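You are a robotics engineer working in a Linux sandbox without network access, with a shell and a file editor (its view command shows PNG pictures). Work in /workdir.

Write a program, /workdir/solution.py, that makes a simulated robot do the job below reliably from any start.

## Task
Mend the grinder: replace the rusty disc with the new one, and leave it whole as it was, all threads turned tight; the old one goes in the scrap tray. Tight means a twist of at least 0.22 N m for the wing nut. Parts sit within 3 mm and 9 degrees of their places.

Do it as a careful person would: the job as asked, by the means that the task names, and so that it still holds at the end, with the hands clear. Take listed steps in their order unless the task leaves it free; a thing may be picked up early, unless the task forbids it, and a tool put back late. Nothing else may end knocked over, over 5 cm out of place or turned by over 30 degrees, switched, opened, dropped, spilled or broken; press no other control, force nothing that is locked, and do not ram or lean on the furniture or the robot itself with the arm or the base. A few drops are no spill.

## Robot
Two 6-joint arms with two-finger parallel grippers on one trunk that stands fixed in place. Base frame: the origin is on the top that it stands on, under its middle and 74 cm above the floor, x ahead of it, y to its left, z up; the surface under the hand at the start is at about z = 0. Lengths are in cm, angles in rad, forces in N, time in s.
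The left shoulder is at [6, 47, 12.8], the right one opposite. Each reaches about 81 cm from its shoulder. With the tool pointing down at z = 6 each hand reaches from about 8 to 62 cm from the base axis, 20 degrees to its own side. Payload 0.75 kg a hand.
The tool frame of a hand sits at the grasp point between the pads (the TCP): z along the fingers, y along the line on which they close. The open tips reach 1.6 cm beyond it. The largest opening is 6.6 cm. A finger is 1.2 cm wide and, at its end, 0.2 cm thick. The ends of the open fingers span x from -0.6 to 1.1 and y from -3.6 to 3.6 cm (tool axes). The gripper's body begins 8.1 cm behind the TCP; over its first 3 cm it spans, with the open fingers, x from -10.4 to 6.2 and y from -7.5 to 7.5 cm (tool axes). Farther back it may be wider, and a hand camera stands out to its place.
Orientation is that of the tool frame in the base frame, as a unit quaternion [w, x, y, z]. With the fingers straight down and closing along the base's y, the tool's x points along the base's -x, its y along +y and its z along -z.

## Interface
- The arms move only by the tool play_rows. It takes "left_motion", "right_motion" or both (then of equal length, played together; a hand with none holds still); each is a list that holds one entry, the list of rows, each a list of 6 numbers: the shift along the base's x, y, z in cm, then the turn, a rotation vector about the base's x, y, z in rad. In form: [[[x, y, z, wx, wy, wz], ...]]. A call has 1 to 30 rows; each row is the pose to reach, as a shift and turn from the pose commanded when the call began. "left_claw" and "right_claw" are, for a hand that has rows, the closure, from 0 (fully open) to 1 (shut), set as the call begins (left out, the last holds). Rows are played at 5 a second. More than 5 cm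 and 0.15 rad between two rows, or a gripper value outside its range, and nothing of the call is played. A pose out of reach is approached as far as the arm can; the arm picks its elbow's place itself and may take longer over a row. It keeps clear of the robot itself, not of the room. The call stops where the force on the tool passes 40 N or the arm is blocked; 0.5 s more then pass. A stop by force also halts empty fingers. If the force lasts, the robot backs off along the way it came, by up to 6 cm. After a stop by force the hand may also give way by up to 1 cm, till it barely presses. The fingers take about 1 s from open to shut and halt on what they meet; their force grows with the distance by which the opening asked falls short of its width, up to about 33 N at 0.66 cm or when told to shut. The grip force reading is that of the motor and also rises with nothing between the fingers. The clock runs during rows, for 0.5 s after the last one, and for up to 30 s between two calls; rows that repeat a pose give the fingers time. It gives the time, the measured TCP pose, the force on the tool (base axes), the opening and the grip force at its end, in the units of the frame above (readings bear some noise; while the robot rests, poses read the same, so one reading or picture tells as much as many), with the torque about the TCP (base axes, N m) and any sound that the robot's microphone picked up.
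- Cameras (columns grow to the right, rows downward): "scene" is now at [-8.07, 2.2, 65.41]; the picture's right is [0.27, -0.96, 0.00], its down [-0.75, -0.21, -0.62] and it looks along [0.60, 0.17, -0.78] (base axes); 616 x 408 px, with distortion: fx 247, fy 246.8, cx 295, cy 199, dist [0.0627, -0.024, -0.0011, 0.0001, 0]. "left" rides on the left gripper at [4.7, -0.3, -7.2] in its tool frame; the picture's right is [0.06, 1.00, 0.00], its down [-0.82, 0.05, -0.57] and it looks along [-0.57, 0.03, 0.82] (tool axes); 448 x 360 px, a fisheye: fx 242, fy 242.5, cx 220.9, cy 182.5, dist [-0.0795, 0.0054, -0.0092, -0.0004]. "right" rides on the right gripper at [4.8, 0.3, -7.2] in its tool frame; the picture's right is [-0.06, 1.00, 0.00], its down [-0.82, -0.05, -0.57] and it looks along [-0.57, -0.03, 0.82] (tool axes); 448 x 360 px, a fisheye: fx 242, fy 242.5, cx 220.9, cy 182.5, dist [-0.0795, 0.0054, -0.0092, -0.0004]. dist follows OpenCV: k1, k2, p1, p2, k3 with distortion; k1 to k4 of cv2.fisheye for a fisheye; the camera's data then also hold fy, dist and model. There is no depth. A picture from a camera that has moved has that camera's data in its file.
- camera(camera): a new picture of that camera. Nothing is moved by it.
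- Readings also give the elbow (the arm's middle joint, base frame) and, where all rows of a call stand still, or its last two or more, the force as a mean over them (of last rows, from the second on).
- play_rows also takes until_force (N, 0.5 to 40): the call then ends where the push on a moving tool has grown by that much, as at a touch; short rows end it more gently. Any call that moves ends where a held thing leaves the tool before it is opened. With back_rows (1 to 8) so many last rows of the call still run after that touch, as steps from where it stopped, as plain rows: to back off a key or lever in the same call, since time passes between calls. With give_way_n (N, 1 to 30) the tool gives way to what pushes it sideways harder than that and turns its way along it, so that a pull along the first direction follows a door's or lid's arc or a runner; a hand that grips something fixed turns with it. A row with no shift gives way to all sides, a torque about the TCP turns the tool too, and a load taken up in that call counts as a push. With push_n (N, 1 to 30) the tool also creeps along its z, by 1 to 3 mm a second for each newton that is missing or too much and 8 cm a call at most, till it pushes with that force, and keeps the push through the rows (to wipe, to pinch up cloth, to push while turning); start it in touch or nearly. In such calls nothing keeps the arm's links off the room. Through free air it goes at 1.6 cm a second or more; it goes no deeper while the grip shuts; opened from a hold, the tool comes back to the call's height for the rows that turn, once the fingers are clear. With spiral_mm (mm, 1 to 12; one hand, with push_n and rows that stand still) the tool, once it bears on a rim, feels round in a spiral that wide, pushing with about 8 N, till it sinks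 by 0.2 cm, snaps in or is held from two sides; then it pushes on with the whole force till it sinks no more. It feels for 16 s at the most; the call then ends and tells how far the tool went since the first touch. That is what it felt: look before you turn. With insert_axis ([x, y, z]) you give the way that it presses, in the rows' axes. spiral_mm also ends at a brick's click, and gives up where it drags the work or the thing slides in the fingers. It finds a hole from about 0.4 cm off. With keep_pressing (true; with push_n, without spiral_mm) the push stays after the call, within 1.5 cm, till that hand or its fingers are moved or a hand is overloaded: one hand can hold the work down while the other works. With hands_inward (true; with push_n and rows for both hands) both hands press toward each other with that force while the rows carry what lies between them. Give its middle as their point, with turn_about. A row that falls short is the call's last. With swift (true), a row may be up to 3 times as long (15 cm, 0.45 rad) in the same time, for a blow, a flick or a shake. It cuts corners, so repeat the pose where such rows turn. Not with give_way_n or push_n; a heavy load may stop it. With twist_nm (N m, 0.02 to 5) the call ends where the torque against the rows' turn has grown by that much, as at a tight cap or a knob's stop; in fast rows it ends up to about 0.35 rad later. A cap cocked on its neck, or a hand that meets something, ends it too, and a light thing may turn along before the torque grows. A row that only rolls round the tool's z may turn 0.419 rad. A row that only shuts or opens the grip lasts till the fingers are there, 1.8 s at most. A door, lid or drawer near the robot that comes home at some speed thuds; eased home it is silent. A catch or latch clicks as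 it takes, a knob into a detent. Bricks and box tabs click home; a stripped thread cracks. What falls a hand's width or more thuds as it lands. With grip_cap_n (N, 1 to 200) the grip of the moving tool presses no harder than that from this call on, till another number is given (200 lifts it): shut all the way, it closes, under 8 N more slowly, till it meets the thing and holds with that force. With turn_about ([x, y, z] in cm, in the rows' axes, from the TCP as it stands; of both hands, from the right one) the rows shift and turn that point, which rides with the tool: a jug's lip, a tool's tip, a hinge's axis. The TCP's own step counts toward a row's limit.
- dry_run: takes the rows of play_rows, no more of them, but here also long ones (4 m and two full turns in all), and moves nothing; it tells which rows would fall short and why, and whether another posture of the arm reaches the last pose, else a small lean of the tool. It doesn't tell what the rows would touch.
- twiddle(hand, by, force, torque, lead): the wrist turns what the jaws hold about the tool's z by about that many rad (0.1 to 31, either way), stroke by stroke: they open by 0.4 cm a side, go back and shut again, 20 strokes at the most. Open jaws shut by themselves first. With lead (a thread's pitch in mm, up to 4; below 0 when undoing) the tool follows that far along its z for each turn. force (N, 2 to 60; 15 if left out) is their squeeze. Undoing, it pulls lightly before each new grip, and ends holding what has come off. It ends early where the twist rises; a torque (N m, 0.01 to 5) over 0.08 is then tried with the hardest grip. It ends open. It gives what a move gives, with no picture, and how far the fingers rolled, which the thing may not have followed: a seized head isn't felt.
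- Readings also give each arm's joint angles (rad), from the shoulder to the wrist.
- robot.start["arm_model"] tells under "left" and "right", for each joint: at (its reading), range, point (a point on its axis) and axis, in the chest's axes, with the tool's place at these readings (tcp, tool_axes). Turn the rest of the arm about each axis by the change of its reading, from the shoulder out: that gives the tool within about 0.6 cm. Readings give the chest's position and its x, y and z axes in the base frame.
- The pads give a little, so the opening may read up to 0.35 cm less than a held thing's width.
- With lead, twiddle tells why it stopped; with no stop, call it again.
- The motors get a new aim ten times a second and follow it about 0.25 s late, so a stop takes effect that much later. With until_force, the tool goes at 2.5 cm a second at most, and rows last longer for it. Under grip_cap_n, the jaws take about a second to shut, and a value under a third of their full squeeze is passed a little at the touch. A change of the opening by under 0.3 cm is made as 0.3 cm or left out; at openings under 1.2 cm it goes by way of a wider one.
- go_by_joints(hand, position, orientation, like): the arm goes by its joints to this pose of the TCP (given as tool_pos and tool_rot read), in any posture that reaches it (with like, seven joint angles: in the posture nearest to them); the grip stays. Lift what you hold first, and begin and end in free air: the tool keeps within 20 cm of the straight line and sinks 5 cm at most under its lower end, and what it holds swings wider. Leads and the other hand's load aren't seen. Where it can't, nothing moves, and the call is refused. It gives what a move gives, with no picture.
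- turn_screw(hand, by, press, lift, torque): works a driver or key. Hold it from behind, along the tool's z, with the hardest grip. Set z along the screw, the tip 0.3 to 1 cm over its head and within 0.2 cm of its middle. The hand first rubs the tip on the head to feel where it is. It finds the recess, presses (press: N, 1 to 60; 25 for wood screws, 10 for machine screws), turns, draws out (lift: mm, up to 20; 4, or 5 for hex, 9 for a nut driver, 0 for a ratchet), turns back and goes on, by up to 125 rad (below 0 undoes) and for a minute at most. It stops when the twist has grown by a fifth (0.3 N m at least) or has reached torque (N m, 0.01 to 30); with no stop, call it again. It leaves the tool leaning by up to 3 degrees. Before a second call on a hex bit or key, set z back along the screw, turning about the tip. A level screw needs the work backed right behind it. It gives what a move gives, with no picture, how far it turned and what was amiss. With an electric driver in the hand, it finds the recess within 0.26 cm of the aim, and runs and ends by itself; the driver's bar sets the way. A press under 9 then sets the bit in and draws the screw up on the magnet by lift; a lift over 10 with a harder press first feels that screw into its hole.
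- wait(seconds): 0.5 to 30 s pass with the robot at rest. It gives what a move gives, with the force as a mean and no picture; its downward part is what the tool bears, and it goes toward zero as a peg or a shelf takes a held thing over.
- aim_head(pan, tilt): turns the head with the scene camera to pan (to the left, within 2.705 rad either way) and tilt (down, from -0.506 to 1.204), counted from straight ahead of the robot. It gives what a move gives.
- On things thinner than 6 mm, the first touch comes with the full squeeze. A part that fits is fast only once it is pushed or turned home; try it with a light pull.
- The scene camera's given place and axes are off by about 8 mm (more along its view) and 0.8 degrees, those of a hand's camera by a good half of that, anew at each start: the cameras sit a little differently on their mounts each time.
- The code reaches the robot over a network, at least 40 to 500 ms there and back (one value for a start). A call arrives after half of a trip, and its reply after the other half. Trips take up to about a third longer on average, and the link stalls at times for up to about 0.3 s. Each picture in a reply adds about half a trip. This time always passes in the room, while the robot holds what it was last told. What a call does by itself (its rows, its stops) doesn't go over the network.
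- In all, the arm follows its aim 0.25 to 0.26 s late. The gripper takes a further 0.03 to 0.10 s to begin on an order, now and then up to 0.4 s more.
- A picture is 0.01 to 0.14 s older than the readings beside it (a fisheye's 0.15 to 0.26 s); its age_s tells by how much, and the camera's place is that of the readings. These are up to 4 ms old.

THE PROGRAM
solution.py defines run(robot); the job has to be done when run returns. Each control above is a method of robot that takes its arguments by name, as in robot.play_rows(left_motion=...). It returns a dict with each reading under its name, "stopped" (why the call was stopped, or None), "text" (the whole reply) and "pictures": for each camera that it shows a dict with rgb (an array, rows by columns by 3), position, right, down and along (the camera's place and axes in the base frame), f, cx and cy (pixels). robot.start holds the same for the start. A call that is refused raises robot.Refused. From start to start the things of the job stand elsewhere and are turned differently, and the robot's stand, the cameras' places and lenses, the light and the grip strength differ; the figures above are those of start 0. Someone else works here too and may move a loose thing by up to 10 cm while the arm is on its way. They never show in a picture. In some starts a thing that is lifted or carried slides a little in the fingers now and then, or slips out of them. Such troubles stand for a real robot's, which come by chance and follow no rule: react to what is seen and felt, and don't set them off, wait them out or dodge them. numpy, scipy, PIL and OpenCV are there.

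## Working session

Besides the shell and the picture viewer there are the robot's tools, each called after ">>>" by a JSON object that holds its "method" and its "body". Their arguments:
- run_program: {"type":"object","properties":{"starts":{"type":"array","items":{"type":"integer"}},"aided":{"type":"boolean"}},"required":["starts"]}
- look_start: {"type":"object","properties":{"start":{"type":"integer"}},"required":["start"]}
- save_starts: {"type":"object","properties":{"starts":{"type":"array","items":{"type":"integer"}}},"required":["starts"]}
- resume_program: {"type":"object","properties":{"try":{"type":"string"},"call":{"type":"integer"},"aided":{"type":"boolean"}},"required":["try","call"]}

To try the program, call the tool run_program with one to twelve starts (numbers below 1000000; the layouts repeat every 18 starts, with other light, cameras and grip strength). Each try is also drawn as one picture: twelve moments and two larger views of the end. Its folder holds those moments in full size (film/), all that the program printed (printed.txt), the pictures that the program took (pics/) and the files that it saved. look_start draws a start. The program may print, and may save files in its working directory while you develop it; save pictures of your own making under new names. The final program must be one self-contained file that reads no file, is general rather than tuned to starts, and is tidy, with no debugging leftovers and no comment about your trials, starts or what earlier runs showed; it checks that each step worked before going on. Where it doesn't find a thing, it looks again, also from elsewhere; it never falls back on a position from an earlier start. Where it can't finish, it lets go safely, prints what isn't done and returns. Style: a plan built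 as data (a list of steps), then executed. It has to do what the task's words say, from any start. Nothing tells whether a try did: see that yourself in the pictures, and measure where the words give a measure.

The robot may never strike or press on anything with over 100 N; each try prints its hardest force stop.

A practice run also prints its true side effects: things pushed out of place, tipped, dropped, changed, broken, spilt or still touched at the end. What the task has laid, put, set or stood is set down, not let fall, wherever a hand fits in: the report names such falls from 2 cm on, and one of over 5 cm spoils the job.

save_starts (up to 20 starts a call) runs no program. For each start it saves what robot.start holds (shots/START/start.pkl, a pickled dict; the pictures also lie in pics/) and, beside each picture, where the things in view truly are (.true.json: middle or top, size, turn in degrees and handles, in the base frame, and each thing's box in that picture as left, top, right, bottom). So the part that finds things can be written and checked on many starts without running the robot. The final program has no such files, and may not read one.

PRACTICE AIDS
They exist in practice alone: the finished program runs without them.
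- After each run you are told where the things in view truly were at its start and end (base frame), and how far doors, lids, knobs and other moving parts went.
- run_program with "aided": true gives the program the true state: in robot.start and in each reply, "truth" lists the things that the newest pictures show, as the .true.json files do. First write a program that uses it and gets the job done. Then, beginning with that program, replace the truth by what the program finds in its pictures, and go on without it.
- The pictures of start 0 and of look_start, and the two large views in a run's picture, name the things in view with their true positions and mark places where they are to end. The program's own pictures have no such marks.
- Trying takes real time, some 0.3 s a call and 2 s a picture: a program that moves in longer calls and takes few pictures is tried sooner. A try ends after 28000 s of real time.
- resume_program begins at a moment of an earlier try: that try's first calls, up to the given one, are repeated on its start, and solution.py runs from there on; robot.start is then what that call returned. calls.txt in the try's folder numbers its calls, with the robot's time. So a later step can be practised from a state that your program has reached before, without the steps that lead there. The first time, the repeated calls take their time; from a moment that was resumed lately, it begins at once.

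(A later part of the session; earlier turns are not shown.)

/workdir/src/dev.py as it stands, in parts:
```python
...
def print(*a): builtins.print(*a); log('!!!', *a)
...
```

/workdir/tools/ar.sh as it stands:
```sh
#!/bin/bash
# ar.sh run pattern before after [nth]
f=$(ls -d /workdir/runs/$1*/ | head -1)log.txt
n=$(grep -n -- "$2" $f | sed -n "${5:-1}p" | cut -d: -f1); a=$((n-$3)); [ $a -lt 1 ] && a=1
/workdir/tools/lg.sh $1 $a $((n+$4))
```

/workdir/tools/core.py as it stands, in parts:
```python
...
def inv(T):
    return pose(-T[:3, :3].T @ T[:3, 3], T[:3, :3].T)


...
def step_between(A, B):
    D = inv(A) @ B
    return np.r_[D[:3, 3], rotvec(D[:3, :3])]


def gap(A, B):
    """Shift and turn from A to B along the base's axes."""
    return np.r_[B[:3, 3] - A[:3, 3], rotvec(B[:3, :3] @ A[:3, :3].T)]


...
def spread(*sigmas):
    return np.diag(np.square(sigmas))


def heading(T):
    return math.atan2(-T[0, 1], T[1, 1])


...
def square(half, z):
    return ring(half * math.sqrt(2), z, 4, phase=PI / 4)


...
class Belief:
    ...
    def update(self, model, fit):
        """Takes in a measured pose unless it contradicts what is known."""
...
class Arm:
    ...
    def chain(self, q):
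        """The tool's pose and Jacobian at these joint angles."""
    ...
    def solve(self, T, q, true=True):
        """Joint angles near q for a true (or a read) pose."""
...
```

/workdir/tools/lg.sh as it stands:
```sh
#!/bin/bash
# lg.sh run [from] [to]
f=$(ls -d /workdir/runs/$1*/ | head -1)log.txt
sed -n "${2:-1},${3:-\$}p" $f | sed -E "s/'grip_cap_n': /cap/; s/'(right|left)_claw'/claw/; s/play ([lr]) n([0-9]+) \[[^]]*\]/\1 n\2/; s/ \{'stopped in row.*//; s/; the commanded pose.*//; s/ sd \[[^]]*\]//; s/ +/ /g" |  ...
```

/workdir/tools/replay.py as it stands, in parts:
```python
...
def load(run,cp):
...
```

```bash
cd /workdir && cat > tools/sc.py <<'E'
import sys,glob,re,collections,numpy as np
D=collections.defaultdict(list)
for pat in sys.argv[1:]:
  for d in sorted(glob.glob(f'/workdir/runs/{pat}*/')):
    step=ctx=''; cam=''
    for i,l in enumerate(open(d+'log.txt')):
        if l.startswith('>>>'): step=l[4:].strip()
        elif l.startswith('> ') and 'travel' not in l: ctx=l.split()[1]
        elif ' camera ' in l: cam=l.split()[2]; n=l.split()[0]
        m=re.match(r'\s+(fit|best) (\w+) score ([\d.]+) n (\d+)',l)
        if m: D[(m[2]+('-rusty' if m[2]=='DISC' and 'rusty' in step else ''),m[1],'scene' if cam=='scene' else ctx)].append((float(m[3]),d.split('/')[-2][-7:],n))
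for k,v in sorted(D.items()):
    v.sort(); s=[x[0] for x in v]
    print('%-36s'%' '.join(k),'%4d'%len(v),'med %.2f'%np.median(s),' '.join('%.2f'%x for x in s[:9]),v[0][1:])
E
python3 tools/sc.py 026 024
```

```text
COLLAR best find                       17 med 0.85 0.81 0.83 0.83 0.83 0.84 0.84 0.85 0.85 0.85 ('start14', '#273')
COLLAR fit bring_over                  30 med 0.69 0.59 0.61 0.62 0.64 0.64 0.64 0.64 0.65 0.66 ('_start8', '#323')
COLLAR fit check_seat                  15 med 0.84 0.80 0.83 0.84 0.84 0.84 0.84 0.84 0.84 0.85 ('_start3', '#304')
COLLAR fit find                        51 med 0.83 0.67 0.70 0.73 0.74 0.75 0.76 0.76 0.76 0.76 ('start16', '#299')
COLLAR fit let_go                      16 med 0.84 0.73 0.76 0.77 0.79 0.82 0.83 0.84 0.84 0.85 ('start16', '#211')
COLLAR fit set_down                    16 med 0.66 0.56 0.59 0.59 0.62 0.63 0.63 0.64 0.66 0.66 ('_start3', '#214')
DISC best find                         16 med 0.64 0.49 0.52 0.59 0.59 0.60 0.61 0.62 0.63 0.64 ('start11', '#278')
DISC fit bring_over                    30 med 0.66 0.57 0.58 0.61 0.61 0.62 0.62 0.63 0.63 0.64 ('start16', '#276')
DISC fit check_seat                    15 med 0.65 0.59 0.59 0.61 0.62 0.62 0.63 0.63 0.65 0.65 ('_start8', '#302')
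DISC fit find                          48 med 0.60 0.49 0.49 0.52 0.52 0.53 0.53 0.53 0.54 0.56 ('_start8', '#278')
DISC-rusty best find                    4 med 0.19 0.19 0.19 0.19 0.19 ('_start7', '#246')
DISC-rusty fit find                    23 med 0.44 0.39 0.39 0.39 0.39 0.39 0.39 0.39 0.39 0.40 ('_start9', '#241')
DISC-rusty fit let_go                  15 med 0.46 0.41 0.41 0.44 0.44 0.44 0.46 0.46 0.46 0.47 ('_start9', '#265')
DISC-rusty fit set_down                15 med 0.49 0.43 0.44 0.46 0.48 0.48 0.49 0.49 0.49 0.50 ('start17', '#243')
NUT best find                          34 med 0.76 0.12 0.69 0.69 0.70 0.71 0.71 0.72 0.72 0.72 ('_start9', '#502')
NUT best reach_for                     34 med 0.70 0.61 0.64 0.64 0.65 0.66 0.67 0.67 0.67 0.67 ('start11', '#550')
NUT best regrip                        29 med 0.72 0.65 0.65 0.68 0.68 0.68 0.69 0.70 0.70 0.70 ('_start3', '#542')
NUT fit bring_over                     73 med 0.64 0.38 0.51 0.54 0.57 0.58 0.60 0.60 0.60 0.60 ('_start8', '#401')
NUT fit check_seat                     30 med 0.72 0.65 0.65 0.66 0.68 0.68 0.69 0.69 0.70 0.70 ('_start3', '#542')
NUT fit find                           98 med 0.74 0.05 0.62 0.63 0.64 0.64 0.65 0.65 0.66 0.66 ('_start9', '#497')
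NUT fit let_go                         32 med 0.75 0.67 0.67 0.70 0.71 0.72 0.72 0.72 0.72 0.73 ('start11', '#92')
NUT fit set_down                       32 med 0.69 0.64 0.64 0.65 0.65 0.66 0.68 0.68 0.68 0.68 ('_start8', '#91')
TRAY best find                         15 med 0.88 0.85 0.86 0.87 0.87 0.87 0.88 0.88 0.88 0.88 ('start11', '#265')
TRAY fit find                          15 med 0.88 0.85 0.86 0.87 0.87 0.87 0.87 0.88 0.88 0.88 ('start11', '#265')
YOKE best find                         21 med 0.59 0.20 0.55 0.55 0.56 0.56 0.57 0.58 0.58 0.58 ('start16', '#339')
YOKE fit bring_over                    40 med 0.65 0.61 0.61 0.63 0.63 0.63 0.63 0.64 0.64 0.64 ('start15', '#313')
YOKE fit check_seat                    15 med 0.72 0.69 0.69 0.71 0.72 0.72 0.72 0.72 0.72 0.73 ('_start2', '#353')
YOKE fit find                          60 med 0.58 0.50 0.50 0.51 0.51 0.52 0.52 0.52 0.53 0.53 ('_start9', '#341')
YOKE fit let_go                        16 med 0.57 0.52 0.54 0.54 0.55 0.55 0.55 0.56 0.57 0.57 ('start15', '#187')
YOKE fit set_down                      18 med 0.57 0.29 0.29 0.43 0.55 0.55 0.56 0.56 0.57 0.57 ('_start7', '#191')
fingers fit                            96 med 0.95 0.87 0.88 0.89 0.89 0.89 0.90 0.90 0.90 0.90 ('_start9', '#7')
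joined fit                             96 med 0.60 0.51 0.52 0.53 0.53 0.54 0.54 0.54 0.54 0.55 ('start16', '#17')
joined fit bring_over                 172 med 0.63 0.53 0.53 0.54 0.54 0.54 0.54 0.55 0.56 0.57 ('_start8', '#325')
joined fit check_seat                  83 med 0.54 0.37 0.38 0.38 0.38 0.38 0.38 0.39 0.39 0.40 ('start16', '#390')
joined fit reach_for                  163 med 0.59 0.27 0.45 0.51 0.52 0.52 0.53 0.53 0.53 0.53 ('start11', '#550')
joined fit scene                      220 med 0.56 0.15 0.16 0.16 0.18 0.18 0.19 0.19 0.20 0.20 ('_start1', '#4')
```

```bash
cd /workdir && cat > tools/dr.py <<'E'
import sys,pickle,glob,numpy as np
sys.path.insert(0,'/workdir/tools')
from core import *
import io,core
np.set_printoptions(precision=2,suppress=True,linewidth=200,floatmode='fixed')
class U(pickle.Unpickler):
    def persistent_load(self,n): return getattr(core,n)
out=[]
for d in sorted(glob.glob('/workdir/runs/026*/')):
    k,data=pickle.load(open(sorted(glob.glob(d+'cp_*'))[0],'rb')); job=U(io.BytesIO(data)).load()
    ev=[e for e in pickle.load(open(d+'events.pkl','rb')) if e['kind']=='play']
    stops={'left':0,'right':0}; prev={}
    for e in ev:
        a=job.arms[e['side']]
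        if e['stopped']: stops[e['side']]+=1
        T=a.chain(e['told'])[0]
        if e['posed'] is None: continue
        e.pop('truth'); e.update(run=d[-8:-1],stops=stops[e['side']],T=T,J=a.chain(e['posed'])[1],prev=prev.get(e['side']))
        prev[e['side']]=e['posed']; out.append(e)
pickle.dump((out,job.arms),open('/workdir/view/dr.pkl','wb'))
print(len(out))
for e in out:
    if e['run']=='start10' and e['side']=='left' and len(e['path'])>6:
        print(e['n'],e['stops'],e['read'][:3,3],'%5.0f'%np.degrees(heading(e['read'])),'base',gap(e['T'],e['read'])*[1,1,1,57,57,57],'tool',step_between(e['T'],e['read'])[3:]*57,'q',(e['told']-e['posed'])*1000//1)
E
python3 tools/dr.py | cut -c1-190 | head -90
```

```text
5414
1 0 [21.81 28.11 26.06]    -0 base [-0.17  0.09  0.21  0.34  0.34 -0.35] tool [-0.34  0.34  0.35] q [ -3.00  -1.00   7.00  -1.00 -16.00   3.00]
6 0 [18.25  3.38 24.34]     0 base [-0.23 -0.14 -0.46  1.14  0.18 -0.35] tool [-1.14  0.16  0.35] q [ -7.00 -17.00   9.00   2.00 -14.00  -1.00]
8 0 [21.88  7.85 24.26]   -81 base [ 0.04 -0.06 -0.30  0.89  0.58 -0.08] tool [0.43 0.97 0.02] q [  1.00 -16.00  11.00  -4.00 -15.00   2.00]
10 0 [20.51  6.96 22.41]    34 base [-0.00  0.12 -0.52  1.61  0.41 -0.25] tool [-1.58 -0.55  0.19] q [ -1.00 -16.00   5.00   3.00 -19.00   3.00]
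12 0 [21.49 27.33 26.45]    -1 base [-0.17  0.22  0.12  0.16  0.47  0.02] tool [-0.16  0.46 -0.06] q [  4.00   3.00   1.00  -5.00 -13.00   2.00]
99 0 [22.39  6.85 22.62]   -91 base [-0.00  0.16 -0.41  1.00  0.46 -0.07] tool [0.47 0.99 0.02] q [  1.00  -8.00  -2.00  -1.00 -10.00   2.00]
104 0 [22.41  7.07 18.72]   -90 base [-0.08  0.30 -0.20  0.99  0.73  0.05] tool [ 0.72  0.99 -0.12] q [  3.00  -5.00  -1.00  -5.00 -17.00   2.00]
107 0 [22.36  7.14 18.50]    89 base [-0.12  0.43 -0.30  1.42  0.29 -0.57] tool [-0.33 -1.43  0.53] q [ -1.00  -3.00  -5.00   4.00 -18.00   8.00]
109 0 [22.27  6.95 18.46]   -90 base [-0.21  0.25 -0.34  0.87  0.80  0.22] tool [ 0.78  0.87 -0.29] q [  0.00  -4.00  -7.00  -7.00 -10.00  -4.00]
111 0 [22.36  7.00 18.51]    89 base [-0.12  0.29 -0.29  1.26  0.13 -0.56] tool [-0.17 -1.27  0.53] q [ -3.00  -5.00  -2.00   6.00 -15.00   6.00]
113 0 [22.22  6.89 18.58]   -90 base [-0.26  0.19 -0.22  0.95  0.72  0.23] tool [ 0.70  0.95 -0.29] q [ -2.00  -5.00  -1.00  -5.00 -16.00  -7.00]
115 0 [22.37  7.07 18.61]    90 base [-0.11  0.36 -0.19  1.34  0.06 -0.40] tool [-0.08 -1.35  0.37] q [ -3.00  -3.00  -2.00   8.00 -18.00   3.00]
117 0 [22.24  6.92 18.52]   -90 base [-0.24  0.22 -0.28  0.95  0.72  0.15] tool [ 0.70  0.95 -0.21] q [ -1.00  -5.00  -3.00  -5.00 -14.00  -4.00]
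119 0 [22.37  7.01 18.57]    90 base [-0.11  0.30 -0.23  1.10  0.14 -0.24] tool [-0.16 -1.10  0.21] q [ -2.00  -3.00  -4.00   5.00 -13.00   1.00]
121 0 [22.32  6.99 18.49]   -90 base [-0.16  0.29 -0.31  0.95  0.72  0.23] tool [ 0.70  0.95 -0.29] q [  1.00  -4.00  -6.00  -5.00 -12.00  -3.00]
123 0 [22.35  6.98 18.52]    90 base [-0.13  0.27 -0.28  1.02  0.06 -0.24] tool [-0.07 -1.02  0.21] q [ -3.00  -3.00  -6.00   6.00 -10.00   0.00]
125 0 [22.27  6.95 18.51]   -90 base [-0.21  0.25 -0.29  0.79  0.72  0.15] tool [ 0.70  0.79 -0.21] q [  0.00  -2.00  -7.00  -6.00 -10.00  -3.00]
127 0 [22.36  7.01 18.53]    90 base [-0.12  0.30 -0.27  1.10  0.15 -0.08] tool [-0.15 -1.10  0.05] q [ -3.00  -3.00  -5.00   5.00 -12.00  -2.00]
129 0 [22.27  6.99 18.41]   -90 base [-0.21  0.29 -0.39  1.03  0.64  0.23] tool [ 0.62  1.03 -0.29] q [ -1.00  -4.00  -8.00  -3.00 -10.00  -5.00]
132 0 [22.35  7.01 18.79]    90 base [-0.12  0.26 -0.29  1.26  0.30 -0.55] tool [-0.32 -1.28  0.50] q [ -2.00  -7.00  -1.00   3.00 -17.00   6.00]
134 0 [22.33  6.88 18.78]   -90 base [-0.15  0.15 -0.30  0.64  0.72  0.09] tool [ 0.70  0.64 -0.15] q [ 1.00 -5.00 -4.00 -8.00 -8.00 -1.00]
136 0 [22.36  7.10 18.79]    90 base [-0.11  0.35 -0.29  1.27  0.31 -0.22] tool [-0.31 -1.27  0.18] q [ -1.00  -4.00  -5.00   3.00 -16.00   2.00]
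138 0 [22.27  6.91 18.77]   -89 base [-0.21  0.18 -0.31  0.80  0.56  0.17] tool [ 0.54  0.80 -0.22] q [-2.00 -4.00 -5.00 -4.00 -9.00 -5.00]
140 0 [22.37  6.99 18.81]    90 base [-0.10  0.24 -0.27  1.02  0.22 -0.38] tool [-0.24 -1.03  0.35] q [ -2.00  -5.00  -3.00   3.00 -12.00   4.00]
142 0 [22.30  6.94 18.82]   -90 base [-0.18  0.21 -0.26  0.88  0.80  0.08] tool [ 0.78  0.88 -0.15] q [  1.00  -6.00  -2.00  -7.00 -14.00  -1.00]
144 0 [22.37  7.03 18.85]    90 base [-0.10  0.28 -0.23  1.18  0.22 -0.62] tool [-0.25 -1.19  0.59] q [ -2.00  -5.00  -1.00   4.00 -16.00   8.00]
146 0 [22.30  6.95 18.78]   -90 base [-0.18  0.22 -0.30  0.96  0.71 -0.07] tool [0.71 0.96 0.01] q [  0.00  -6.00  -2.00  -5.00 -14.00   1.00]
148 0 [22.38  7.03 18.87]    90 base [-0.09  0.28 -0.21  1.19  0.07 -0.22] tool [-0.07 -1.19  0.19] q [ -3.00  -4.00  -1.00   7.00 -15.00   0.00]
150 0 [22.23  6.99 18.70]   -89 base [-0.25  0.26 -0.38  0.96  0.72  0.17] tool [ 0.70  0.96 -0.23] q [ -1.00  -4.00  -8.00  -5.00 -10.00  -4.00]
154 0 [22.41  7.12 18.94]    90 base [-0.13  0.40 -0.40  1.69  0.37 -0.54] tool [-0.38 -1.71  0.48] q [ -2.00  -8.00  -3.00   5.00 -21.00   6.00]
158 0 [22.40  7.09 19.07]   -90 base [-0.16  0.18 -0.26  1.02  0.75  0.07] tool [ 0.74  1.03 -0.12] q [  0.00  -8.00   2.00  -5.00 -17.00  -2.00]
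160 0 [22.33  6.93 19.13]    90 base [-0.22  0.01 -0.20  0.69  0.18 -0.39] tool [-0.19 -0.69  0.38] q [-6.00 -6.00  1.00  1.00 -9.00  1.00]
163 0 [22.55  7.04 21.45]    90 base [ 0.03  0.17 -0.35  1.61  0.31 -0.23] tool [-0.33 -1.61  0.22] q [ -1.00 -15.00  10.00   5.00 -24.00   3.00]
166 0 [12.54 17.73 23.39]    -1 base [-0.21  0.28  0.07  0.51  0.17 -0.38] tool [-0.52  0.19  0.35] q [ -4.00   4.00  -2.00  -1.00 -13.00   2.00]
167 0 [12.86 17.73  3.44]     2 base [-0.26  0.34 -0.06  1.12  0.23 -0.06] tool [-1.13  0.20  0.02] q [ -7.00  -2.00  -1.00   2.00 -19.00  -8.00]
169 1 [12.73 17.98  2.18]     2 base [-0.12  0.26 -0.01  0.16 -0.03  0.28] tool [-0.15 -0.04 -0.29] q [-3.00  6.00 -9.00  1.00  0.00 -9.00]
172 1 [12.73 17.83  5.75]     1 base [-0.14  0.22  0.04  0.15 -0.22 -0.22] tool [-0.16 -0.22  0.23] q [-6.00  7.00 -8.00  5.00 -2.00 -6.00]
175 1 [12.41 17.80 23.08]    -1 base [-0.23  0.20 -0.00  0.30 -0.22  0.08] tool [-0.30 -0.22 -0.08] q [-10.00   5.00  -6.00   5.00  -4.00 -12.00]
176 1 [22.70  0.42 22.64]   -92 base [-0.19 -0.00 -0.51  0.85  0.90 -0.30] tool [0.93 0.84 0.23] q [  0.00 -12.00   1.00 -10.00 -11.00   2.00]
177 1 [22.56  0.65 19.82]   -91 base [-0.10  0.18 -1.10  1.47  0.76  0.01] tool [ 0.77  1.46 -0.08] q [  0.00 -12.00 -19.00  -4.00   0.00   0.00]
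181 1 [22.44  0.48 17.50]   -91 base [-0.11  0.22 -0.98  1.53  0.83 -0.05] tool [ 0.84  1.52 -0.04] q [  1.00 -15.00 -10.00  -5.00  -8.00   1.00]
183 1 [22.55  0.39 20.16]   -91 base [ 0.02  0.07 -1.08  1.51  0.85  0.05] tool [ 0.86  1.50 -0.14] q [  2.00 -20.00  -5.00  -5.00  -7.00   0.00]
185 1 [36.49 14.72 20.04]    -0 base [-0.00  0.23 -1.03  1.26  1.01 -0.00] tool [-1.25  1.01 -0.05] q [  2.00 -14.00 -14.00   2.00  -2.00   2.00]
186 1 [36.13 14.71  3.47]     1 base [-0.61  0.58 -1.24  1.10  1.36  0.14] tool [-1.13  1.32 -0.22] q [  0.00 -12.00 -27.00  -5.00   7.00   0.00]
188 2 [36.47 14.81  2.13]     1 base [-0.33  0.23 -0.07  0.17  0.33 -0.20] tool [-0.18  0.34  0.18] q [ -1.00   6.00 -14.00  -3.00   0.00   4.00]
191 2 [36.66 14.86  6.84]    -0 base [-0.32  0.45 -0.26  0.61  0.58 -0.09] tool [-0.61  0.59  0.07] q [  1.00   4.00 -17.00   0.00  -4.00   3.00]
193 2 [36.64 14.55 23.23]    -1 base [-0.14  0.05 -0.27  0.77  0.66 -0.04] tool [-0.76  0.68  0.01] q [ -2.00  -8.00   2.00   1.00 -13.00  -2.00]
194 2 [21.26 27.67 26.50]    -1 base [-0.59  0.29  0.35  0.35  0.31 -0.13] tool [-0.34  0.32  0.11] q [-11.00  12.00   1.00   0.00 -23.00 -10.00]
223 2 [22.65  0.23 22.22]   -91 base [-0.46  0.06 -0.39  1.19  0.71 -0.39] tool [0.74 1.19 0.32] q [ -7.00 -10.00   2.00  -5.00 -18.00  -2.00]
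224 2 [22.35  0.70 18.13]   -90 base [-0.54  0.30 -0.23  1.27  0.77 -0.13] tool [0.78 1.27 0.06] q [ -7.00  -2.00  -5.00  -5.00 -20.00  -6.00]
226 2 [22.40  0.55 15.96]   -91 base [-0.59  0.35 -0.56  1.41  0.88 -0.30] tool [0.91 1.42 0.21] q [ -7.00  -3.00 -15.00  -6.00 -12.00  -2.00]
230 2 [22.48  0.55 14.83]   -90 base [-0.47  0.32 -0.57  1.35  0.94  0.15] tool [ 0.93  1.34 -0.24] q [ -4.00  -6.00 -11.00  -7.00 -13.00  -7.00]
235 2 [22.41  0.55 18.36]   -90 base [-0.47  0.20 -0.65  1.68  0.82  0.15] tool [ 0.82  1.67 -0.23] q [ -7.00 -12.00  -3.00  -3.00 -19.00 -10.00]
237 2 [22.45  0.43 22.74]   -90 base [-0.41  0.05 -0.79  1.77  1.13  0.11] tool [ 1.14  1.76 -0.21] q [ -5.00 -19.00   3.00  -8.00 -22.00 -10.00]
238 2 [24.41 29.09 23.88]    -1 base [-0.50  0.21  0.46  0.06  0.39 -0.27] tool [-0.05  0.41  0.24] q [ -5.00  12.00   4.00  -4.00 -24.00  -1.00]
239 2 [24.27 29.36  8.11]     1 base [-0.78  0.54  0.20  0.59  0.81 -0.19] tool [-0.60  0.81  0.15] q [ -4.00  23.00 -15.00  -2.00 -27.00  -1.00]
241 2 [25.36 28.86  4.37]     1 base [-0.85  0.51  0.05  0.70  0.75 -0.18] tool [-0.72  0.74  0.14] q [ -8.00  20.00 -21.00   1.00 -18.00  -6.00]
243 3 [25.50 28.81  3.01]     1 base [-0.51  0.21 -0.03  0.03 -0.24 -0.05] tool [-0.02 -0.24  0.06] q [-10.00  16.00 -21.00   4.00   7.00 -11.00]
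246 3 [25.85 28.45  6.41]     1 base [-0.61  0.33 -0.04  0.32  0.03  0.13] tool [-0.32  0.01 -0.13] q [ -9.00  18.00 -21.00   5.00  -1.00 -15.00]
249 3 [25.72 28.34 23.21]    -0 base [-0.56  0.33  0.05  0.27 -0.12 -0.05] tool [-0.27 -0.11  0.06] q [ -9.00  19.00 -16.00   5.00  -6.00  -8.00]
250 3 [21.78 27.16 26.06]    -1 base [-0.46  0.14  0.08  0.36  0.20  0.04] tool [-0.36  0.20 -0.06] q [-12.00   8.00  -5.00   1.00 -11.00 -13.00]
320 3 [36.31 14.91 22.29]    -1 base [-0.27 -0.10 -0.67  0.75  0.79 -0.15] tool [-0.74  0.81  0.10] q [ -6.00  -9.00 -11.00  -1.00  -1.00  -4.00]
321 3 [35.75 15.16  7.99]     1 base [-0.75  0.27 -0.82  0.80  0.70 -0.16] tool [-0.81  0.70  0.12] q [ -9.00   0.00 -31.00   1.00  10.00  -6.00]
324 3 [36.41 15.06  5.16]    -0 base [-0.80  0.38 -0.66  0.87  0.67 -0.16] tool [-0.87  0.67  0.12] q [ -8.00   4.00 -31.00   2.00   7.00  -7.00]
326 3 [36.60 15.03  3.08]     0 base [-0.65  0.46 -0.77  0.87  0.79  0.17] tool [-0.88  0.77 -0.22] q [ -4.00  -2.00 -27.00   1.00   7.00  -7.00]
339 3 [36.17 15.13  4.67]    -0 base [-0.82  0.48 -0.97  1.15  0.99 -0.00] tool [-1.14  0.99 -0.06] q [ -7.00  -3.00 -32.00   2.00   7.00  -7.00]
340 3 [36.08 15.25 21.64]    -2 base [-0.45  0.27 -0.78  1.18  1.07  0.04] tool [-1.15  1.10 -0.12] q [ -4.00  -1.00 -26.00   1.00  -2.00  -5.00]
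341 3 [22.25  0.27 21.34]   -91 base [-0.47  0.04 -1.27  1.62  0.98 -0.22] tool [1.01 1.61 0.10] q [ -7.00 -12.00 -24.00  -6.00   2.00  -4.00]
343 3 [22.60  0.75 20.19]   -91 base [-0.35  0.26 -1.31  1.73  1.00 -0.20] tool [1.03 1.72 0.10] q [ -3.00  -8.00 -31.00  -6.00   3.00   0.00]
349 3 [22.51  0.49 17.94]   -90 base [-0.42  0.18 -1.44  1.75  1.09  0.06] tool [ 1.10  1.74 -0.17] q [ -4.00 -14.00 -26.00  -7.00   3.00  -6.00]
350 3 [22.51  0.53 17.45]   -90 base [-0.43  0.25 -0.93  1.43  0.93  0.07] tool [ 0.93  1.42 -0.17] q [ -4.00  -8.00 -19.00  -7.00  -4.00  -6.00]
351 3 [22.51  0.54 17.45]   -90 base [-0.43  0.27 -0.43  0.91  0.71  0.04] tool [ 0.71  0.91 -0.11] q [ -4.00   1.00 -16.00  -6.00  -5.00  -5.00]
354 3 [22.52  0.47 21.30]   -90 base [-0.42  0.10 -0.72  1.12  0.77  0.14] tool [ 0.77  1.11 -0.23] q [ -6.00  -6.00 -16.00  -6.00  -3.00  -9.00]
357 3 [12.30 18.08 23.44]    -0 base [-0.50  0.24 -0.20  0.83 -0.07 -0.11] tool [-0.83 -0.06  0.09] q [-18.00   2.00  -9.00   5.00  -7.00 -17.00]
358 3 [12.62 18.16  8.05]     1 base [-0.58  0.46 -0.17  1.03 -0.14 -0.24] tool [-1.04 -0.15  0.21] q [-20.00   5.00 -12.00   9.00 -10.00 -21.00]
361 3 [12.86 18.17  4.79]   -21 base [-0.69  0.71 -0.39  1.19  0.16  0.06] tool [-1.05  0.56 -0.12] q [-19.00   5.00 -23.00   4.00  -3.00 -23.00]
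363 3 [12.99 17.96  3.24]   -21 base [-0.64  0.75 -0.39  1.19  0.15  0.04] tool [-1.06  0.56 -0.10] q [-17.00   4.00 -23.00   5.00  -3.00 -21.00]
368 3 [13.04 17.41  5.62]   -21 base [-0.44  0.27  0.11  0.21 -0.12  0.09] tool [-0.23 -0.04 -0.09] q [-14.00  12.00 -10.00   4.00  -5.00 -19.00]
369 3 [12.99 17.15 23.56]   -22 base [-0.37  0.24 -0.02  0.24 -0.11  0.01] tool [-0.26 -0.01 -0.02] q [-12.00   8.00  -9.00   3.00  -3.00 -13.00]
370 3 [22.34  6.90 22.34]    97 base [-0.53 -0.03 -0.73  1.62  0.43 -0.20] tool [-0.24 -1.66  0.14] q [-14.00 -14.00  -6.00   4.00 -11.00 -11.00]
373 3 [22.38  7.05 20.40]    97 base [-0.57  0.07 -0.68  1.71  0.38 -0.14] tool [-0.17 -1.74  0.04] q [-15.00 -11.00  -7.00   6.00 -13.00 -13.00]
378 3 [22.40  7.09 19.09]    97 base [-0.57  0.23 -0.16  1.37  0.34 -0.08] tool [-0.17 -1.40 -0.00] q [-13.00  -2.00  -3.00   5.00 -20.00 -13.00]
380 3 [22.40  7.08 19.00]   132 base [-0.50  0.12 -0.46  1.18  0.69  0.30] tool [ 0.29 -1.30 -0.41] q [ -9.00  -6.00  -7.00  -2.00 -11.00 -15.00]
384 3 [22.55  7.08 18.78]   -48 base [-0.37  0.13 -0.84  1.32  0.66 -0.29] tool [-0.39  1.44  0.16] q [ -7.00 -11.00 -13.00  -1.00  -4.00  -2.00]
387 3 [22.34  7.06 18.97]   132 base [-0.62  0.29 -0.57  1.73  0.85  0.65] tool [ 0.52 -1.81 -0.76] q [-11.00  -6.00 -11.00  -1.00 -17.00 -23.00]
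389 3 [22.48  6.81 19.05]   -49 base [-0.49  0.05 -0.49  0.93  0.63 -0.46] tool [-0.12  1.14  0.39] q [-9.00 -7.00 -8.00 -4.00 -6.00 -1.00]
391 3 [22.37  7.04 18.77]   132 base [-0.59  0.27 -0.77  1.69  0.49  0.66] tool [ 0.77 -1.55 -0.74] q [-13.00  -6.00 -18.00   5.00  -7.00 -25.00]
393 3 [22.59  6.88 18.78]   -49 base [-0.38  0.12 -0.76  0.99  0.49 -0.09] tool [-0.28  1.07  0.03] q [ -7.00  -6.00 -17.00  -1.00   3.00  -5.00]
395 3 [22.28  7.13 18.73]   132 base [-0.68  0.36 -0.81  2.28  0.96  0.28] tool [ 0.79 -2.32 -0.41] q [-12.00 -11.00 -12.00   1.00 -21.00 -18.00]
```

```bash
cd /workdir && cat > tools/dr2.py <<'E'
import sys,pickle,numpy as np
sys.path.insert(0,'/workdir/tools')
from core import *
np.set_printoptions(precision=2,suppress=True,linewidth=200,floatmode='fixed')
out,arms=pickle.load(open('/workdir/view/dr.pkl','rb'))
G=[e for e in out if len(e['path'])>=5 and np.allclose(e['path'][-1],e['path'][-2]) and np.allclose(e['path'][-3],e['path'][-4]) and not np.allclose(e['path'][-2],e['path'][-3]) and not e['stopped'] and e['prev'] is not None and abs(e['force'][2])<5 and np.hypot(*(e['read'][:2,3]-[6,47*(1 if e['side']=='left' else -1)]))<50]
G=[e for e in G if e['opening']>3.5 or e['opening']<1.5 and e['read'][2,3]>20]
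segs=sorted({(e['run'],e['side'],e['stops']) for e in G}); ix={s:i for i,s in enumerate(segs)}
print(len(G),len(segs))
A=[];y=[];jj=[];big=[]
for e in G:
    way=np.sign(e['path'][-3]-e['path'][-1]); J=e['J']; Ji=np.linalg.inv(J); dq=e['posed']-e['prev']
    for j in range(6):
        if way[j]==0 or dq[j]*way[j]<0.003: continue
        f=np.zeros(12+4+6*len(segs))
        f[j]=way[j]; f[6+j]=way[j]*abs(J[2,j])/40 if j in(1,2) else 0
        if j==1: f[12]=J[2,1]/40; f[14]=J[2,2]/40
        if j==2: f[13]=J[2,2]/40
        if j==4: f[15]=1
        k=16+6*ix[e['run'],e['side'],e['stops']]
        f[k:k+3]=Ji[j,:3]*1000; f[k+3:k+6]=Ji[j,3:]@e['read'][:3,:3]*1000/57
        A.append(f); y.append((e['path'][-3][j]-e['posed'][j])*1000); jj.append(j); big.append(np.abs(dq).max())
A=np.array(A);y=np.array(y);jj=np.array(jj);big=np.array(big)
w=np.ones(len(y)); reg=np.r_[np.full(16,1e-3),np.tile([3,3,3,3,3,3],len(segs))]
for it in range(4):
    x=np.linalg.solve(A.T@(A*w[:,None])+np.diag(reg),A.T@(w*y)); r=y-A@x; w=1/(1+(r/6)**2)
print('width',x[:6],'width/Jz',x[6:12],'sag',x[12:16])
for j in range(6): print(j,(jj==j).sum(),'rms small %.1f big %.1f'%(r[(jj==j)&(big<.06)].std(),r[(jj==j)&(big>=.06)].std()),'signed by way small %.1f big %.1f'%(np.mean((r*A[:,j])[(jj==j)&(big<.06)]),np.mean((r*A[:,j])[(jj==j)&(big>=.06)])))
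for s,i in ix.items():
    if s[0] in('start10','start11','start16','start12'): print(s,sum((e['run'],e['side'],e['stops'])==s for e in G),x[16+6*i:22+6*i])
print(np.mean([x[16+6*i:22+6*i] for s,i in ix.items() if s[2]==0 and s[1]=='left'],0),np.std([x[16+6*i:22+6*i] for s,i in ix.items() if s[2]==0 and s[1]=='left'],0))
print(np.mean([x[16+6*i:22+6*i] for s,i in ix.items() if s[2]==0 and s[1]=='right'],0))
E
python3 tools/dr2.py; grep -h "stopped in" runs/026_start1[01]/log.txt | sed -E 's/.*(stopped in row [0-9]+ \([a-z]+ hand\):)/\1/' | cut -c1-300 | sed -E 's/[0-9]+/N/g' | sort | uniq -c
```

```text
1365 114
width [2.31 1.69 2.24 2.06 2.93 2.26] width/Jz [ 0.00 10.41  6.64  0.00  0.00  0.00] sag [21.11 10.33 -8.45 -1.10]
0 635 rms small 11.8 big 2.1 signed by way small 1.8 big 0.0
1 969 rms small 2.4 big 2.9 signed by way small 0.4 big -0.1
2 1227 rms small 3.1 big 3.8 signed by way small 0.1 big -0.1
3 635 rms small 5.1 big 2.1 signed by way small 0.5 big 0.1
4 1164 rms small 3.1 big 3.0 signed by way small 0.4 big -0.1
5 842 rms small 3.4 big 3.1 signed by way small -0.4 big 0.2
('start10', 'left', 0) 15 [ 0.04 -0.11 -0.47 -0.06  0.15 -0.14]
('start10', 'left', 1) 6 [ 0.22 -0.04 -0.33 -0.40  0.20 -0.15]
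('start10', 'left', 2) 12 [ 0.40 -0.14 -0.70 -0.19  0.17 -0.13]
('start10', 'left', 3) 31 [ 0.46 -0.11 -0.37 -0.26  0.38 -0.04]
('start10', 'left', 4) 2 [-0.03  0.04 -0.74  1.23  0.52  0.91]
('start10', 'right', 0) 14 [ 0.09  0.13 -0.68  0.38  0.30  0.26]
('start10', 'right', 1) 3 [ 0.06  0.22 -0.19  0.62 -0.33  0.19]
('start10', 'right', 2) 32 [-0.01  0.44 -0.11  0.89 -0.17  0.19]
('start10', 'right', 3) 2 [-0.06 -0.04 -0.86  1.28  0.77  1.63]
('start11', 'left', 0) 13 [ 0.08 -0.18 -0.54 -0.12  0.07 -0.43]
('start11', 'left', 1) 8 [ 0.07  0.06 -0.36 -0.79  0.28 -0.58]
('start11', 'left', 2) 7 [ 0.02  0.12 -0.19 -0.64  0.38 -0.25]
('start11', 'left', 3) 25 [ 0.04  0.12 -0.40 -0.65  0.42 -0.24]
('start11', 'left', 4) 2 [ 0.00  0.09 -0.80  1.04  0.99  2.01]
('start11', 'right', 0) 11 [ 0.11  0.17 -0.64  0.19  0.17  0.28]
('start11', 'right', 1) 3 [-0.06  0.09 -0.61  0.52 -0.06  0.36]
('start11', 'right', 2) 6 [-0.01 -0.14 -0.58  0.90  0.17 -0.03]
('start11', 'right', 3) 5 [ 0.02 -0.25 -0.48  0.89  0.12 -0.11]
('start11', 'right', 4) 59 [ 0.01 -0.42 -1.00  1.15  0.53 -0.36]
('start11', 'right', 5) 3 [-0.20 -0.13 -0.51  0.73 -0.02  0.48]
('start12', 'left', 0) 13 [ 0.06  0.01 -0.65 -0.35  0.16 -0.21]
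('start12', 'left', 1) 7 [-0.10  0.28 -0.38 -0.71  0.20 -0.04]
('start12', 'left', 2) 7 [-0.09  0.28 -0.40 -0.64  0.22  0.04]
('start12', 'left', 3) 7 [-0.00  0.40 -0.50 -0.96  0.16 -0.11]
('start12', 'left', 4) 23 [-0.13  0.34 -0.31 -0.68  0.25 -0.08]
('start12', 'left', 5) 2 [ 0.00  0.13 -0.69  1.02  0.62  0.89]
('start12', 'right', 0) 10 [ 0.08  0.11 -0.64  0.31  0.16  0.36]
('start12', 'right', 1) 3 [ 0.11  0.11 -0.59  0.60 -0.18  0.34]
('start12', 'right', 2) 47 [-0.13  0.11 -0.91  0.88  0.19  0.12]
('start12', 'right', 3) 3 [-0.11 -0.05 -0.89  1.06  0.83  1.22]
('start16', 'left', 0) 11 [ 0.13 -0.12 -0.57 -0.20  0.03 -0.38]
('start16', 'left', 1) 7 [ 0.15  0.03 -0.36 -0.44  0.32 -0.39]
('start16', 'left', 2) 9 [ 0.48 -0.09  0.20  0.31 -0.05 -0.38]
('start16', 'left', 3) 10 [ 0.31 -0.07 -0.54  0.46 -0.02 -0.37]
('start16', 'left', 4) 50 [-0.18  0.14 -0.27 -0.45  0.57  0.08]
('start16', 'left', 5) 2 [-0.06  0.04 -0.75  1.08  0.59  1.05]
('start16', 'right', 0) 13 [ 0.09  0.07 -0.57  0.19  0.25  0.29]
('start16', 'right', 1) 3 [ 0.19 -0.42 -0.56  1.17 -0.41  0.60]
('start16', 'right', 2) 12 [-0.54 -0.37 -0.88  0.91  1.00  0.47]
('start16', 'right', 3) 26 [-0.19 -0.10 -0.30  0.65  0.51 -0.17]
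('start16', 'right', 4) 2 [-0.10 -0.07 -0.78  0.95  0.56  1.34]
[ 0.08 -0.13 -0.61 -0.18  0.07 -0.21] [0.05 0.08 0.09 0.07 0.08 0.14]
[ 0.08  0.14 -0.67  0.23  0.16  0.30]
      6 stopped in row N (left hand): the force on the tool changed by as much as was asked; the commanded pose now lies on the row's line, as far along as the tool got 
      2 stopped in row N (left hand): the torque grew by the amount asked; the commanded pose is now the measured one 
      4 stopped in row N (right hand): the force on the tool changed by as much as was asked; the commanded pose now lies on the row's line, as far along as the tool got 
      2 stopped in row N (right hand): the held thing left the tool; the commanded pose is now the measured one
      2 stopped in row N (right hand): the held thing left the tool; the commanded pose is now the measured one {'heard': 'thud'}
      2 stopped in row N (right hand): the torque grew by the amount asked; the commanded pose is now the measured one 
```

```bash
cd /workdir && cat > tools/dr3.py <<'E'
import sys,pickle,numpy as np
sys.path.insert(0,'/workdir/tools')
from core import *
np.set_printoptions(precision=2,suppress=True,linewidth=200,floatmode='fixed')
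out,arms=pickle.load(open('/workdir/view/dr.pkl','rb'))
def isglide(e): return len(e['path'])>=5 and np.allclose(e['path'][-1],e['path'][-2]) and np.allclose(e['path'][-3],e['path'][-4]) and not np.allclose(e['path'][-2],e['path'][-3])
def H(e,way):
    J=e['J']; Ji=np.linalg.inv(J); z=J[2]
    sag=np.zeros((6,3)); sag[1,0]=z[1]-0.4*z[2]; sag[2,1]=z[2]; sag[1:3,2]=z[1:3]*[1,LE]
    w=0.0022+np.abs(z)*[0,2.5e-4,1.7e-4,0,0,0]+[0,0,0,0,0.0007,0]
    return np.c_[Ji[:,:3],Ji[:,3:]@e['read'][:3,:3],sag,np.diag(way*w)],w
def sim(qp=0.03,qr=0.001,qd=0.3,R=0.002,Rb=0.003,stop=(0.3,0.008),ws=0.2,show=False):
    res={k:[] for k in('small','big','afterstop')}; key=None; st={}
    for e in out:
        k=(e['run'],e['side'])
        if k not in st:
            st[k]=dict(x=np.r_[0.08,0,-0.63,0,0,0,5.3e-4,2.6e-4,0,[1]*6],P=spread(.1,.15,.1,.005,.003,.005,5e-5,5e-5,0,*[ws]*6),op=6.6,fresh=0)
        s=st[k]; x,P=s['x'],s['P']
        if e['stopped']: P[:6,:6]+=spread(*[stop[0]]*3,*[stop[1]]*3); s['fresh']=1
        if abs(e['opening']-s['op'])>0.5:
            x[8]=0; P[8]=0; P[:,8]=0
            if e['opening']<3 and e['opening']>1.5: P[8,8]=(2.5e-4)**2
        s['op']=e['opening']
        if not isglide(e) or e['stopped'] or e['prev'] is None: continue
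        if np.allclose(e['droop'],s.get('droop',0)): continue
        old=(e['path'][-1]-s['droop'])-e['posed'] if 'droop' in s else np.zeros(6)
        s['droop']=e['droop']
        way=np.sign(e['path'][-3]-e['path'][-1]); dq=e['posed']-e['prev']; size=np.abs(dq).max()
        h,w=H(e,way); slid=dq*way>0.001
        P[:6,:6]+=spread(*[qp]*3,*[qr]*3)*(1+min(size,1)/qd)
        inn=e['path'][-3]-e['posed']-h@x
        Rm=np.diag(np.where(slid,R if size<0.06 else Rb,np.hypot(R,w))**2); S=h@P@h.T+Rm
        if inn@np.linalg.solve(S,inn)<100:
            K=P@h.T@np.linalg.inv(S); x+=K@inn; P-=K@S@K.T
        if np.hypot(*(e['read'][:2,3]-[6,47*(1 if e['side']=='left' else -1)]))<50 and (size>.06 or not e['run']=='start11'):
            res['afterstop' if s['fresh'] else 'small' if size<0.06 else 'big'].append(np.r_[(e['J']@(inn*slid))[:3],(e['J']@(old*slid))[:3]])
        s['fresh']=0
        if show and e['run']=='start10' and e['side']=='left': print(e['n'],x[:3],x[3:6]*57,x[6:9]*1e4,x[9:],inn*1000)
    return ' | '.join('%s %s'%(k,np.sqrt(np.mean(np.square(np.clip(v,-1.5,1.5)),0))) for k,v in res.items())
LE=1
print(sim())
for kw in (dict(qp=0.01),dict(qp=0.06),dict(qr=0.0003),dict(qr=0.002),dict(qd=0.05),dict(qd=2),dict(R=0.001),dict(R=0.003),dict(ws=0.0),dict(ws=0.4),dict(Rb=0.002),dict(Rb=0.005)): print(kw,sim(**kw))
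for LE in (0.6,1.5,2): print(LE,sim())
E
python3 tools/dr3.py
```

```text
small [0.05 0.07 0.12 0.10 0.14 0.21] | big [0.08 0.09 0.14 0.24 0.29 0.44] | afterstop [0.12 0.20 0.42 0.15 0.23 0.41]
{'qp': 0.01} small [0.05 0.07 0.12 0.10 0.14 0.21] | big [0.08 0.09 0.14 0.24 0.29 0.44] | afterstop [0.12 0.20 0.41 0.15 0.23 0.41]
{'qp': 0.06} small [0.05 0.07 0.13 0.10 0.14 0.21] | big [0.08 0.10 0.15 0.24 0.29 0.44] | afterstop [0.12 0.20 0.42 0.15 0.23 0.41]
{'qr': 0.0003} small [0.05 0.07 0.12 0.10 0.14 0.21] | big [0.08 0.09 0.15 0.24 0.29 0.44] | afterstop [0.12 0.20 0.42 0.15 0.23 0.41]
{'qr': 0.002} small [0.05 0.07 0.12 0.10 0.14 0.21] | big [0.08 0.09 0.14 0.24 0.29 0.44] | afterstop [0.12 0.20 0.42 0.15 0.23 0.41]
{'qd': 0.05} small [0.05 0.07 0.12 0.10 0.14 0.21] | big [0.08 0.09 0.15 0.24 0.29 0.44] | afterstop [0.12 0.20 0.42 0.15 0.23 0.41]
{'qd': 2} small [0.05 0.07 0.12 0.10 0.14 0.21] | big [0.08 0.09 0.14 0.24 0.29 0.44] | afterstop [0.12 0.19 0.42 0.15 0.23 0.41]
{'R': 0.001} small [0.05 0.07 0.12 0.10 0.14 0.21] | big [0.08 0.09 0.15 0.24 0.29 0.44] | afterstop [0.12 0.20 0.42 0.15 0.23 0.41]
{'R': 0.003} small [0.05 0.07 0.12 0.10 0.14 0.21] | big [0.08 0.09 0.14 0.24 0.29 0.44] | afterstop [0.12 0.19 0.42 0.15 0.23 0.41]
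{'ws': 0.0} small [0.05 0.07 0.12 0.10 0.14 0.21] | big [0.08 0.09 0.14 0.24 0.29 0.44] | afterstop [0.12 0.20 0.42 0.15 0.23 0.41]
{'ws': 0.4} small [0.05 0.07 0.12 0.10 0.14 0.21] | big [0.08 0.09 0.15 0.24 0.29 0.44] | afterstop [0.12 0.20 0.42 0.15 0.23 0.41]
{'Rb': 0.002} small [0.05 0.07 0.12 0.10 0.14 0.21] | big [0.08 0.09 0.15 0.24 0.29 0.44] | afterstop [0.12 0.20 0.42 0.15 0.23 0.41]
{'Rb': 0.005} small [0.05 0.07 0.12 0.10 0.14 0.21] | big [0.08 0.09 0.14 0.24 0.29 0.44] | afterstop [0.12 0.20 0.42 0.15 0.23 0.41]
0.6 small [0.05 0.07 0.12 0.10 0.14 0.21] | big [0.08 0.09 0.14 0.24 0.29 0.44] | afterstop [0.12 0.20 0.42 0.15 0.23 0.41]
1.5 small [0.05 0.07 0.12 0.10 0.14 0.21] | big [0.08 0.09 0.14 0.24 0.29 0.44] | afterstop [0.12 0.20 0.42 0.15 0.23 0.41]
2 small [0.05 0.07 0.12 0.10 0.14 0.21] | big [0.08 0.09 0.14 0.24 0.29 0.44] | afterstop [0.12 0.20 0.42 0.15 0.23 0.41]
```

```bash
cd /workdir && W=190 tools/ar.sh 026_start7 '^#191' 12 16 1; for d in runs/026_start*; do echo $d; grep -A5 "the torque grew" $d/log.txt | grep "^#" | sed -E 's/.*(n[0-9]+) .* hd (-?[0-9]+) F .* Tz ([-0-9.]+) op ([0-9.]+).*/\1:\2:\3/' | tr '\n' ' '; echo;  grep -B1 "the torque grew" $d/log.txt | grep "cap" | sed -E 's/.* Tz ([-0-9.]+) .*/idle \1/' | tr '\n' ' '; echo; done
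```

```text
#185 t369 l n1 {cap30, claw: 1.0} -> [22.39 0.93 17.08] lean 0.3 hd -89 F [1.37 -3.82 -0.02] Tz 0.02 op 2.15 gf 33.0 
#186 t372 l n11 {'until_force': 18} -> [22.30 1.13 20.01] lean 0.3 hd -89 F [-0.70 -0.60 -2.30] Tz -0.01 op 2.15 gf 33.2 
< take None [([22.7, 1.2, 19.7], -90.0, 0)] [([20.0, 1.0, 8.6], -90.0, 0)]
> free_spot red yoke
#187 camera scene
 fit joined score 0.59 n 586 strain 4.0 step [-0.93 -0.57 -0.89 -0.23 0.75 -0.88] [21.51 0.55 -0.95] lean 0.8 hd 0
< free_spot [28.00 40.00 0.00] lean 0.0 hd -0 [([22.7, 1.2, 19.7], -90.0, 0)] [([20.0, 1.0, 8.6], -90.0, 0)]
> set_down red yoke 
> travel 
#188 t374 l n7 -> [22.24 1.27 23.40] lean 0.1 hd -88 F [-2.60 5.80 -4.70] Tz -0.02 op 2.15 gf 33.4 
#189 t379 l n21 -> [28.15 40.18 22.77] lean 1.0 hd -0 F [0.40 0.00 -2.30] Tz 0.0 op 2.15 gf 32.8 
#190 t382 l n13 -> [27.90 40.11 3.48] lean 0.3 hd -0 F [-3.00 0.70 -1.90] Tz -0.03 op 2.11 gf 33.5 
#191 camera left
 fit YOKE score 0.29 n 490 strain 30.9 step [-0.01 0.01 -0.63 -2.99 -0.76 0.39] [27.70 40.10 1.01] lean 3.4 hd 90
 fit YOKE score 0.43 n 588 strain 16.0 step [-0.04 -0.34 -1.56 -2.25 1.86 -0.10] [28.05 40.06 0.08] lean 3.4 hd 89
#192 t384 l n9 {'until_force': 5} -> [27.98 40.01 3.46] lean 0.6 hd -0 F [-0.60 0.00 3.70] Tz -0.02 op 2.11 gf 32.9 stopped in row 2 (left hand): the force on the tool changed by as much as 
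> let_go red yoke
#193 t386 l n5 -> [28.00 39.99 3.47] lean 1.3 hd -0 F [-4.64 2.43 2.33] Tz 0.03 op 2.11 gf 33.1 
#194 t387 l n1 {cap200, claw: 0.4} -> [28.07 39.88 3.45] lean 1.5 hd -0 F [-3.41 1.50 0.12] Tz -0.03 op 3.9 gf 0.0 
#195 t389 l n9 -> [28.26 39.68 6.79] lean 2.5 hd 0 F [0.60 -0.20 -0.80] Tz 0.03 op 3.9 gf 0.0 
#196 camera left
< let_go [([28.5, 39.7, 1.5], -1.0, 0)] [([20.0, 1.0, 8.6], -90.0, 0)]
 fit YOKE score 0.58 n 523 strain 5.3 step [-0.07 0.45 -0.03 2.38 -0.65 0.50] [27.65 39.93 0.01] lean 0.9 hd 90
=== checkpoint after step 6 call 196
>>> lay_aside brass collar
> reach_for brass collar 
> travel 
#197 t393 l n12 -> [28.34 39.72 23.18] lean 2.8 hd 1 F [-1.60 0.00 -1.80] Tz 0.01 op 3.9 gf 0.0 
#198 t396 l n13 -> [21.99 28.00 25.83] lean 0.4 hd 0 F [0.60 -1.10 1.30] Tz 0.01 op 3.9 gf 0.1 
runs/026_start10
n11:-128:-0.13 n1:-131:0.16 n1:-137:0.32 n1:-131:-0.13 n1:-130:-0.02 n9:-129:-0.02 n11:8:-0.19 n1:5:0.17 n1:1:0.31 n1:-5:0.39 n1:-1:-0.21 n1:1:-0.02 
idle -0.01 idle 0.05 
runs/026_start11
n11:-132:-0.2 n1:-135:0.12 n1:-140:0.27 n1:-145:0.37 n1:-140:-0.07 n1:-139:-0.02 n15:-1:-0.11 n1:-4:0.19 n1:-10:0.29 n1:-4:-0.15 n1:-3:0.03 n9:-2:0.0 
idle 0.01 idle -0.06 
runs/026_start12
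n11:-128:-0.15 n1:-131:0.19 n1:-136:0.3 n1:-141:0.36 n1:-136:-0.08 n1:-135:-0.03 n11:8:-0.14 n1:5:0.19 n1:-0:0.38 n1:5:-0.08 n1:6:-0.02 n8:7:-0.01 
idle -0.01 idle 0.03 
runs/026_start13
n11:-111:-0.13 n1:-114:0.24 n1:-119:0.33 n1:-114:-0.09 n1:-113:-0.04 n9:-112:0.0 n11:4:-0.22 n1:1:0.05 n1:-4:0.27 n1:-8:0.41 n1:-4:-0.09 n1:-3:-0.02 
idle 0.0 idle 0.01 
runs/026_start14
n11:-136:-0.24 n1:-139:0.1 n1:-144:0.28 n1:-149:0.43 n1:-143:-0.03 n1:-143:-0.01 n11:39:-0.13 n1:36:0.2 n1:30:0.26 n1:25:0.2 n1:18:0.03 n1:12:0.02 
idle -0.01 idle 0.01 
runs/026_start15
n11:-132:-0.21 n1:-136:0.12 n1:-141:0.24 n1:-145:0.37 n1:-140:-0.03 n1:-140:0.01 n11:9:-0.18 n1:6:0.15 n1:1:0.3 n1:-4:0.35 n1:1:-0.11 n1:2:0.01 
idle -0.03 idle 0.0 
runs/026_start16
n11:-131:-0.18 n1:-134:0.14 n1:-139:0.35 n1:-144:0.39 n1:-139:-0.04 n1:-139:0.0 n11:6:-0.17 n1:3:0.17 n1:-2:0.33 n1:-7:0.39 n1:-2:-0.06 n1:-2:0.01 
idle 0.02 idle 0.01 
runs/026_start17
n11:-130:-0.24 n1:-133:0.08 n1:-138:0.23 n1:-143:0.38 n1:-137:-0.03 n1:-137:0.04 n11:5:-0.25 n1:2:0.01 n1:-3:0.24 n1:-7:0.47 n1:-3:-0.19 n1:-1:0.03 
idle 0.01 idle 0.01 
runs/026_start6
n11:-137:-0.25 n1:-141:0.04 n1:-145:0.18 n1:-150:0.37 n1:-145:-0.12 n1:-144:0.01 n11:10:-0.12 n1:7:0.21 n1:1:0.26 n1:-4:0.29 n1:-9:0.4 n1:-4:-0.03 
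idle 0.01 idle 0.05 
runs/026_start7


runs/026_start8
n11:-106:-0.23 n1:-109:0.09 n1:-113:0.4 n1:-108:-0.18 n1:-107:-0.01 n9:-105:0.01 n11:14:-0.26 n1:11:0.12 n1:6:0.34 n1:11:-0.25 n1:12:0.01 n9:14:0.0 
idle 0.01 idle 0.01 
runs/026_start9
n11:-126:-0.14 n1:-129:0.24 n1:-134:0.28 n1:-140:0.37 n1:-134:-0.07 n1:-134:-0.01 n11:9:-0.22 n1:5:0.17 n1:1:0.27 n1:-5:0.35 n1:-10:0.39 n1:-5:-0.13 
idle 0.04 idle 0.05 
```

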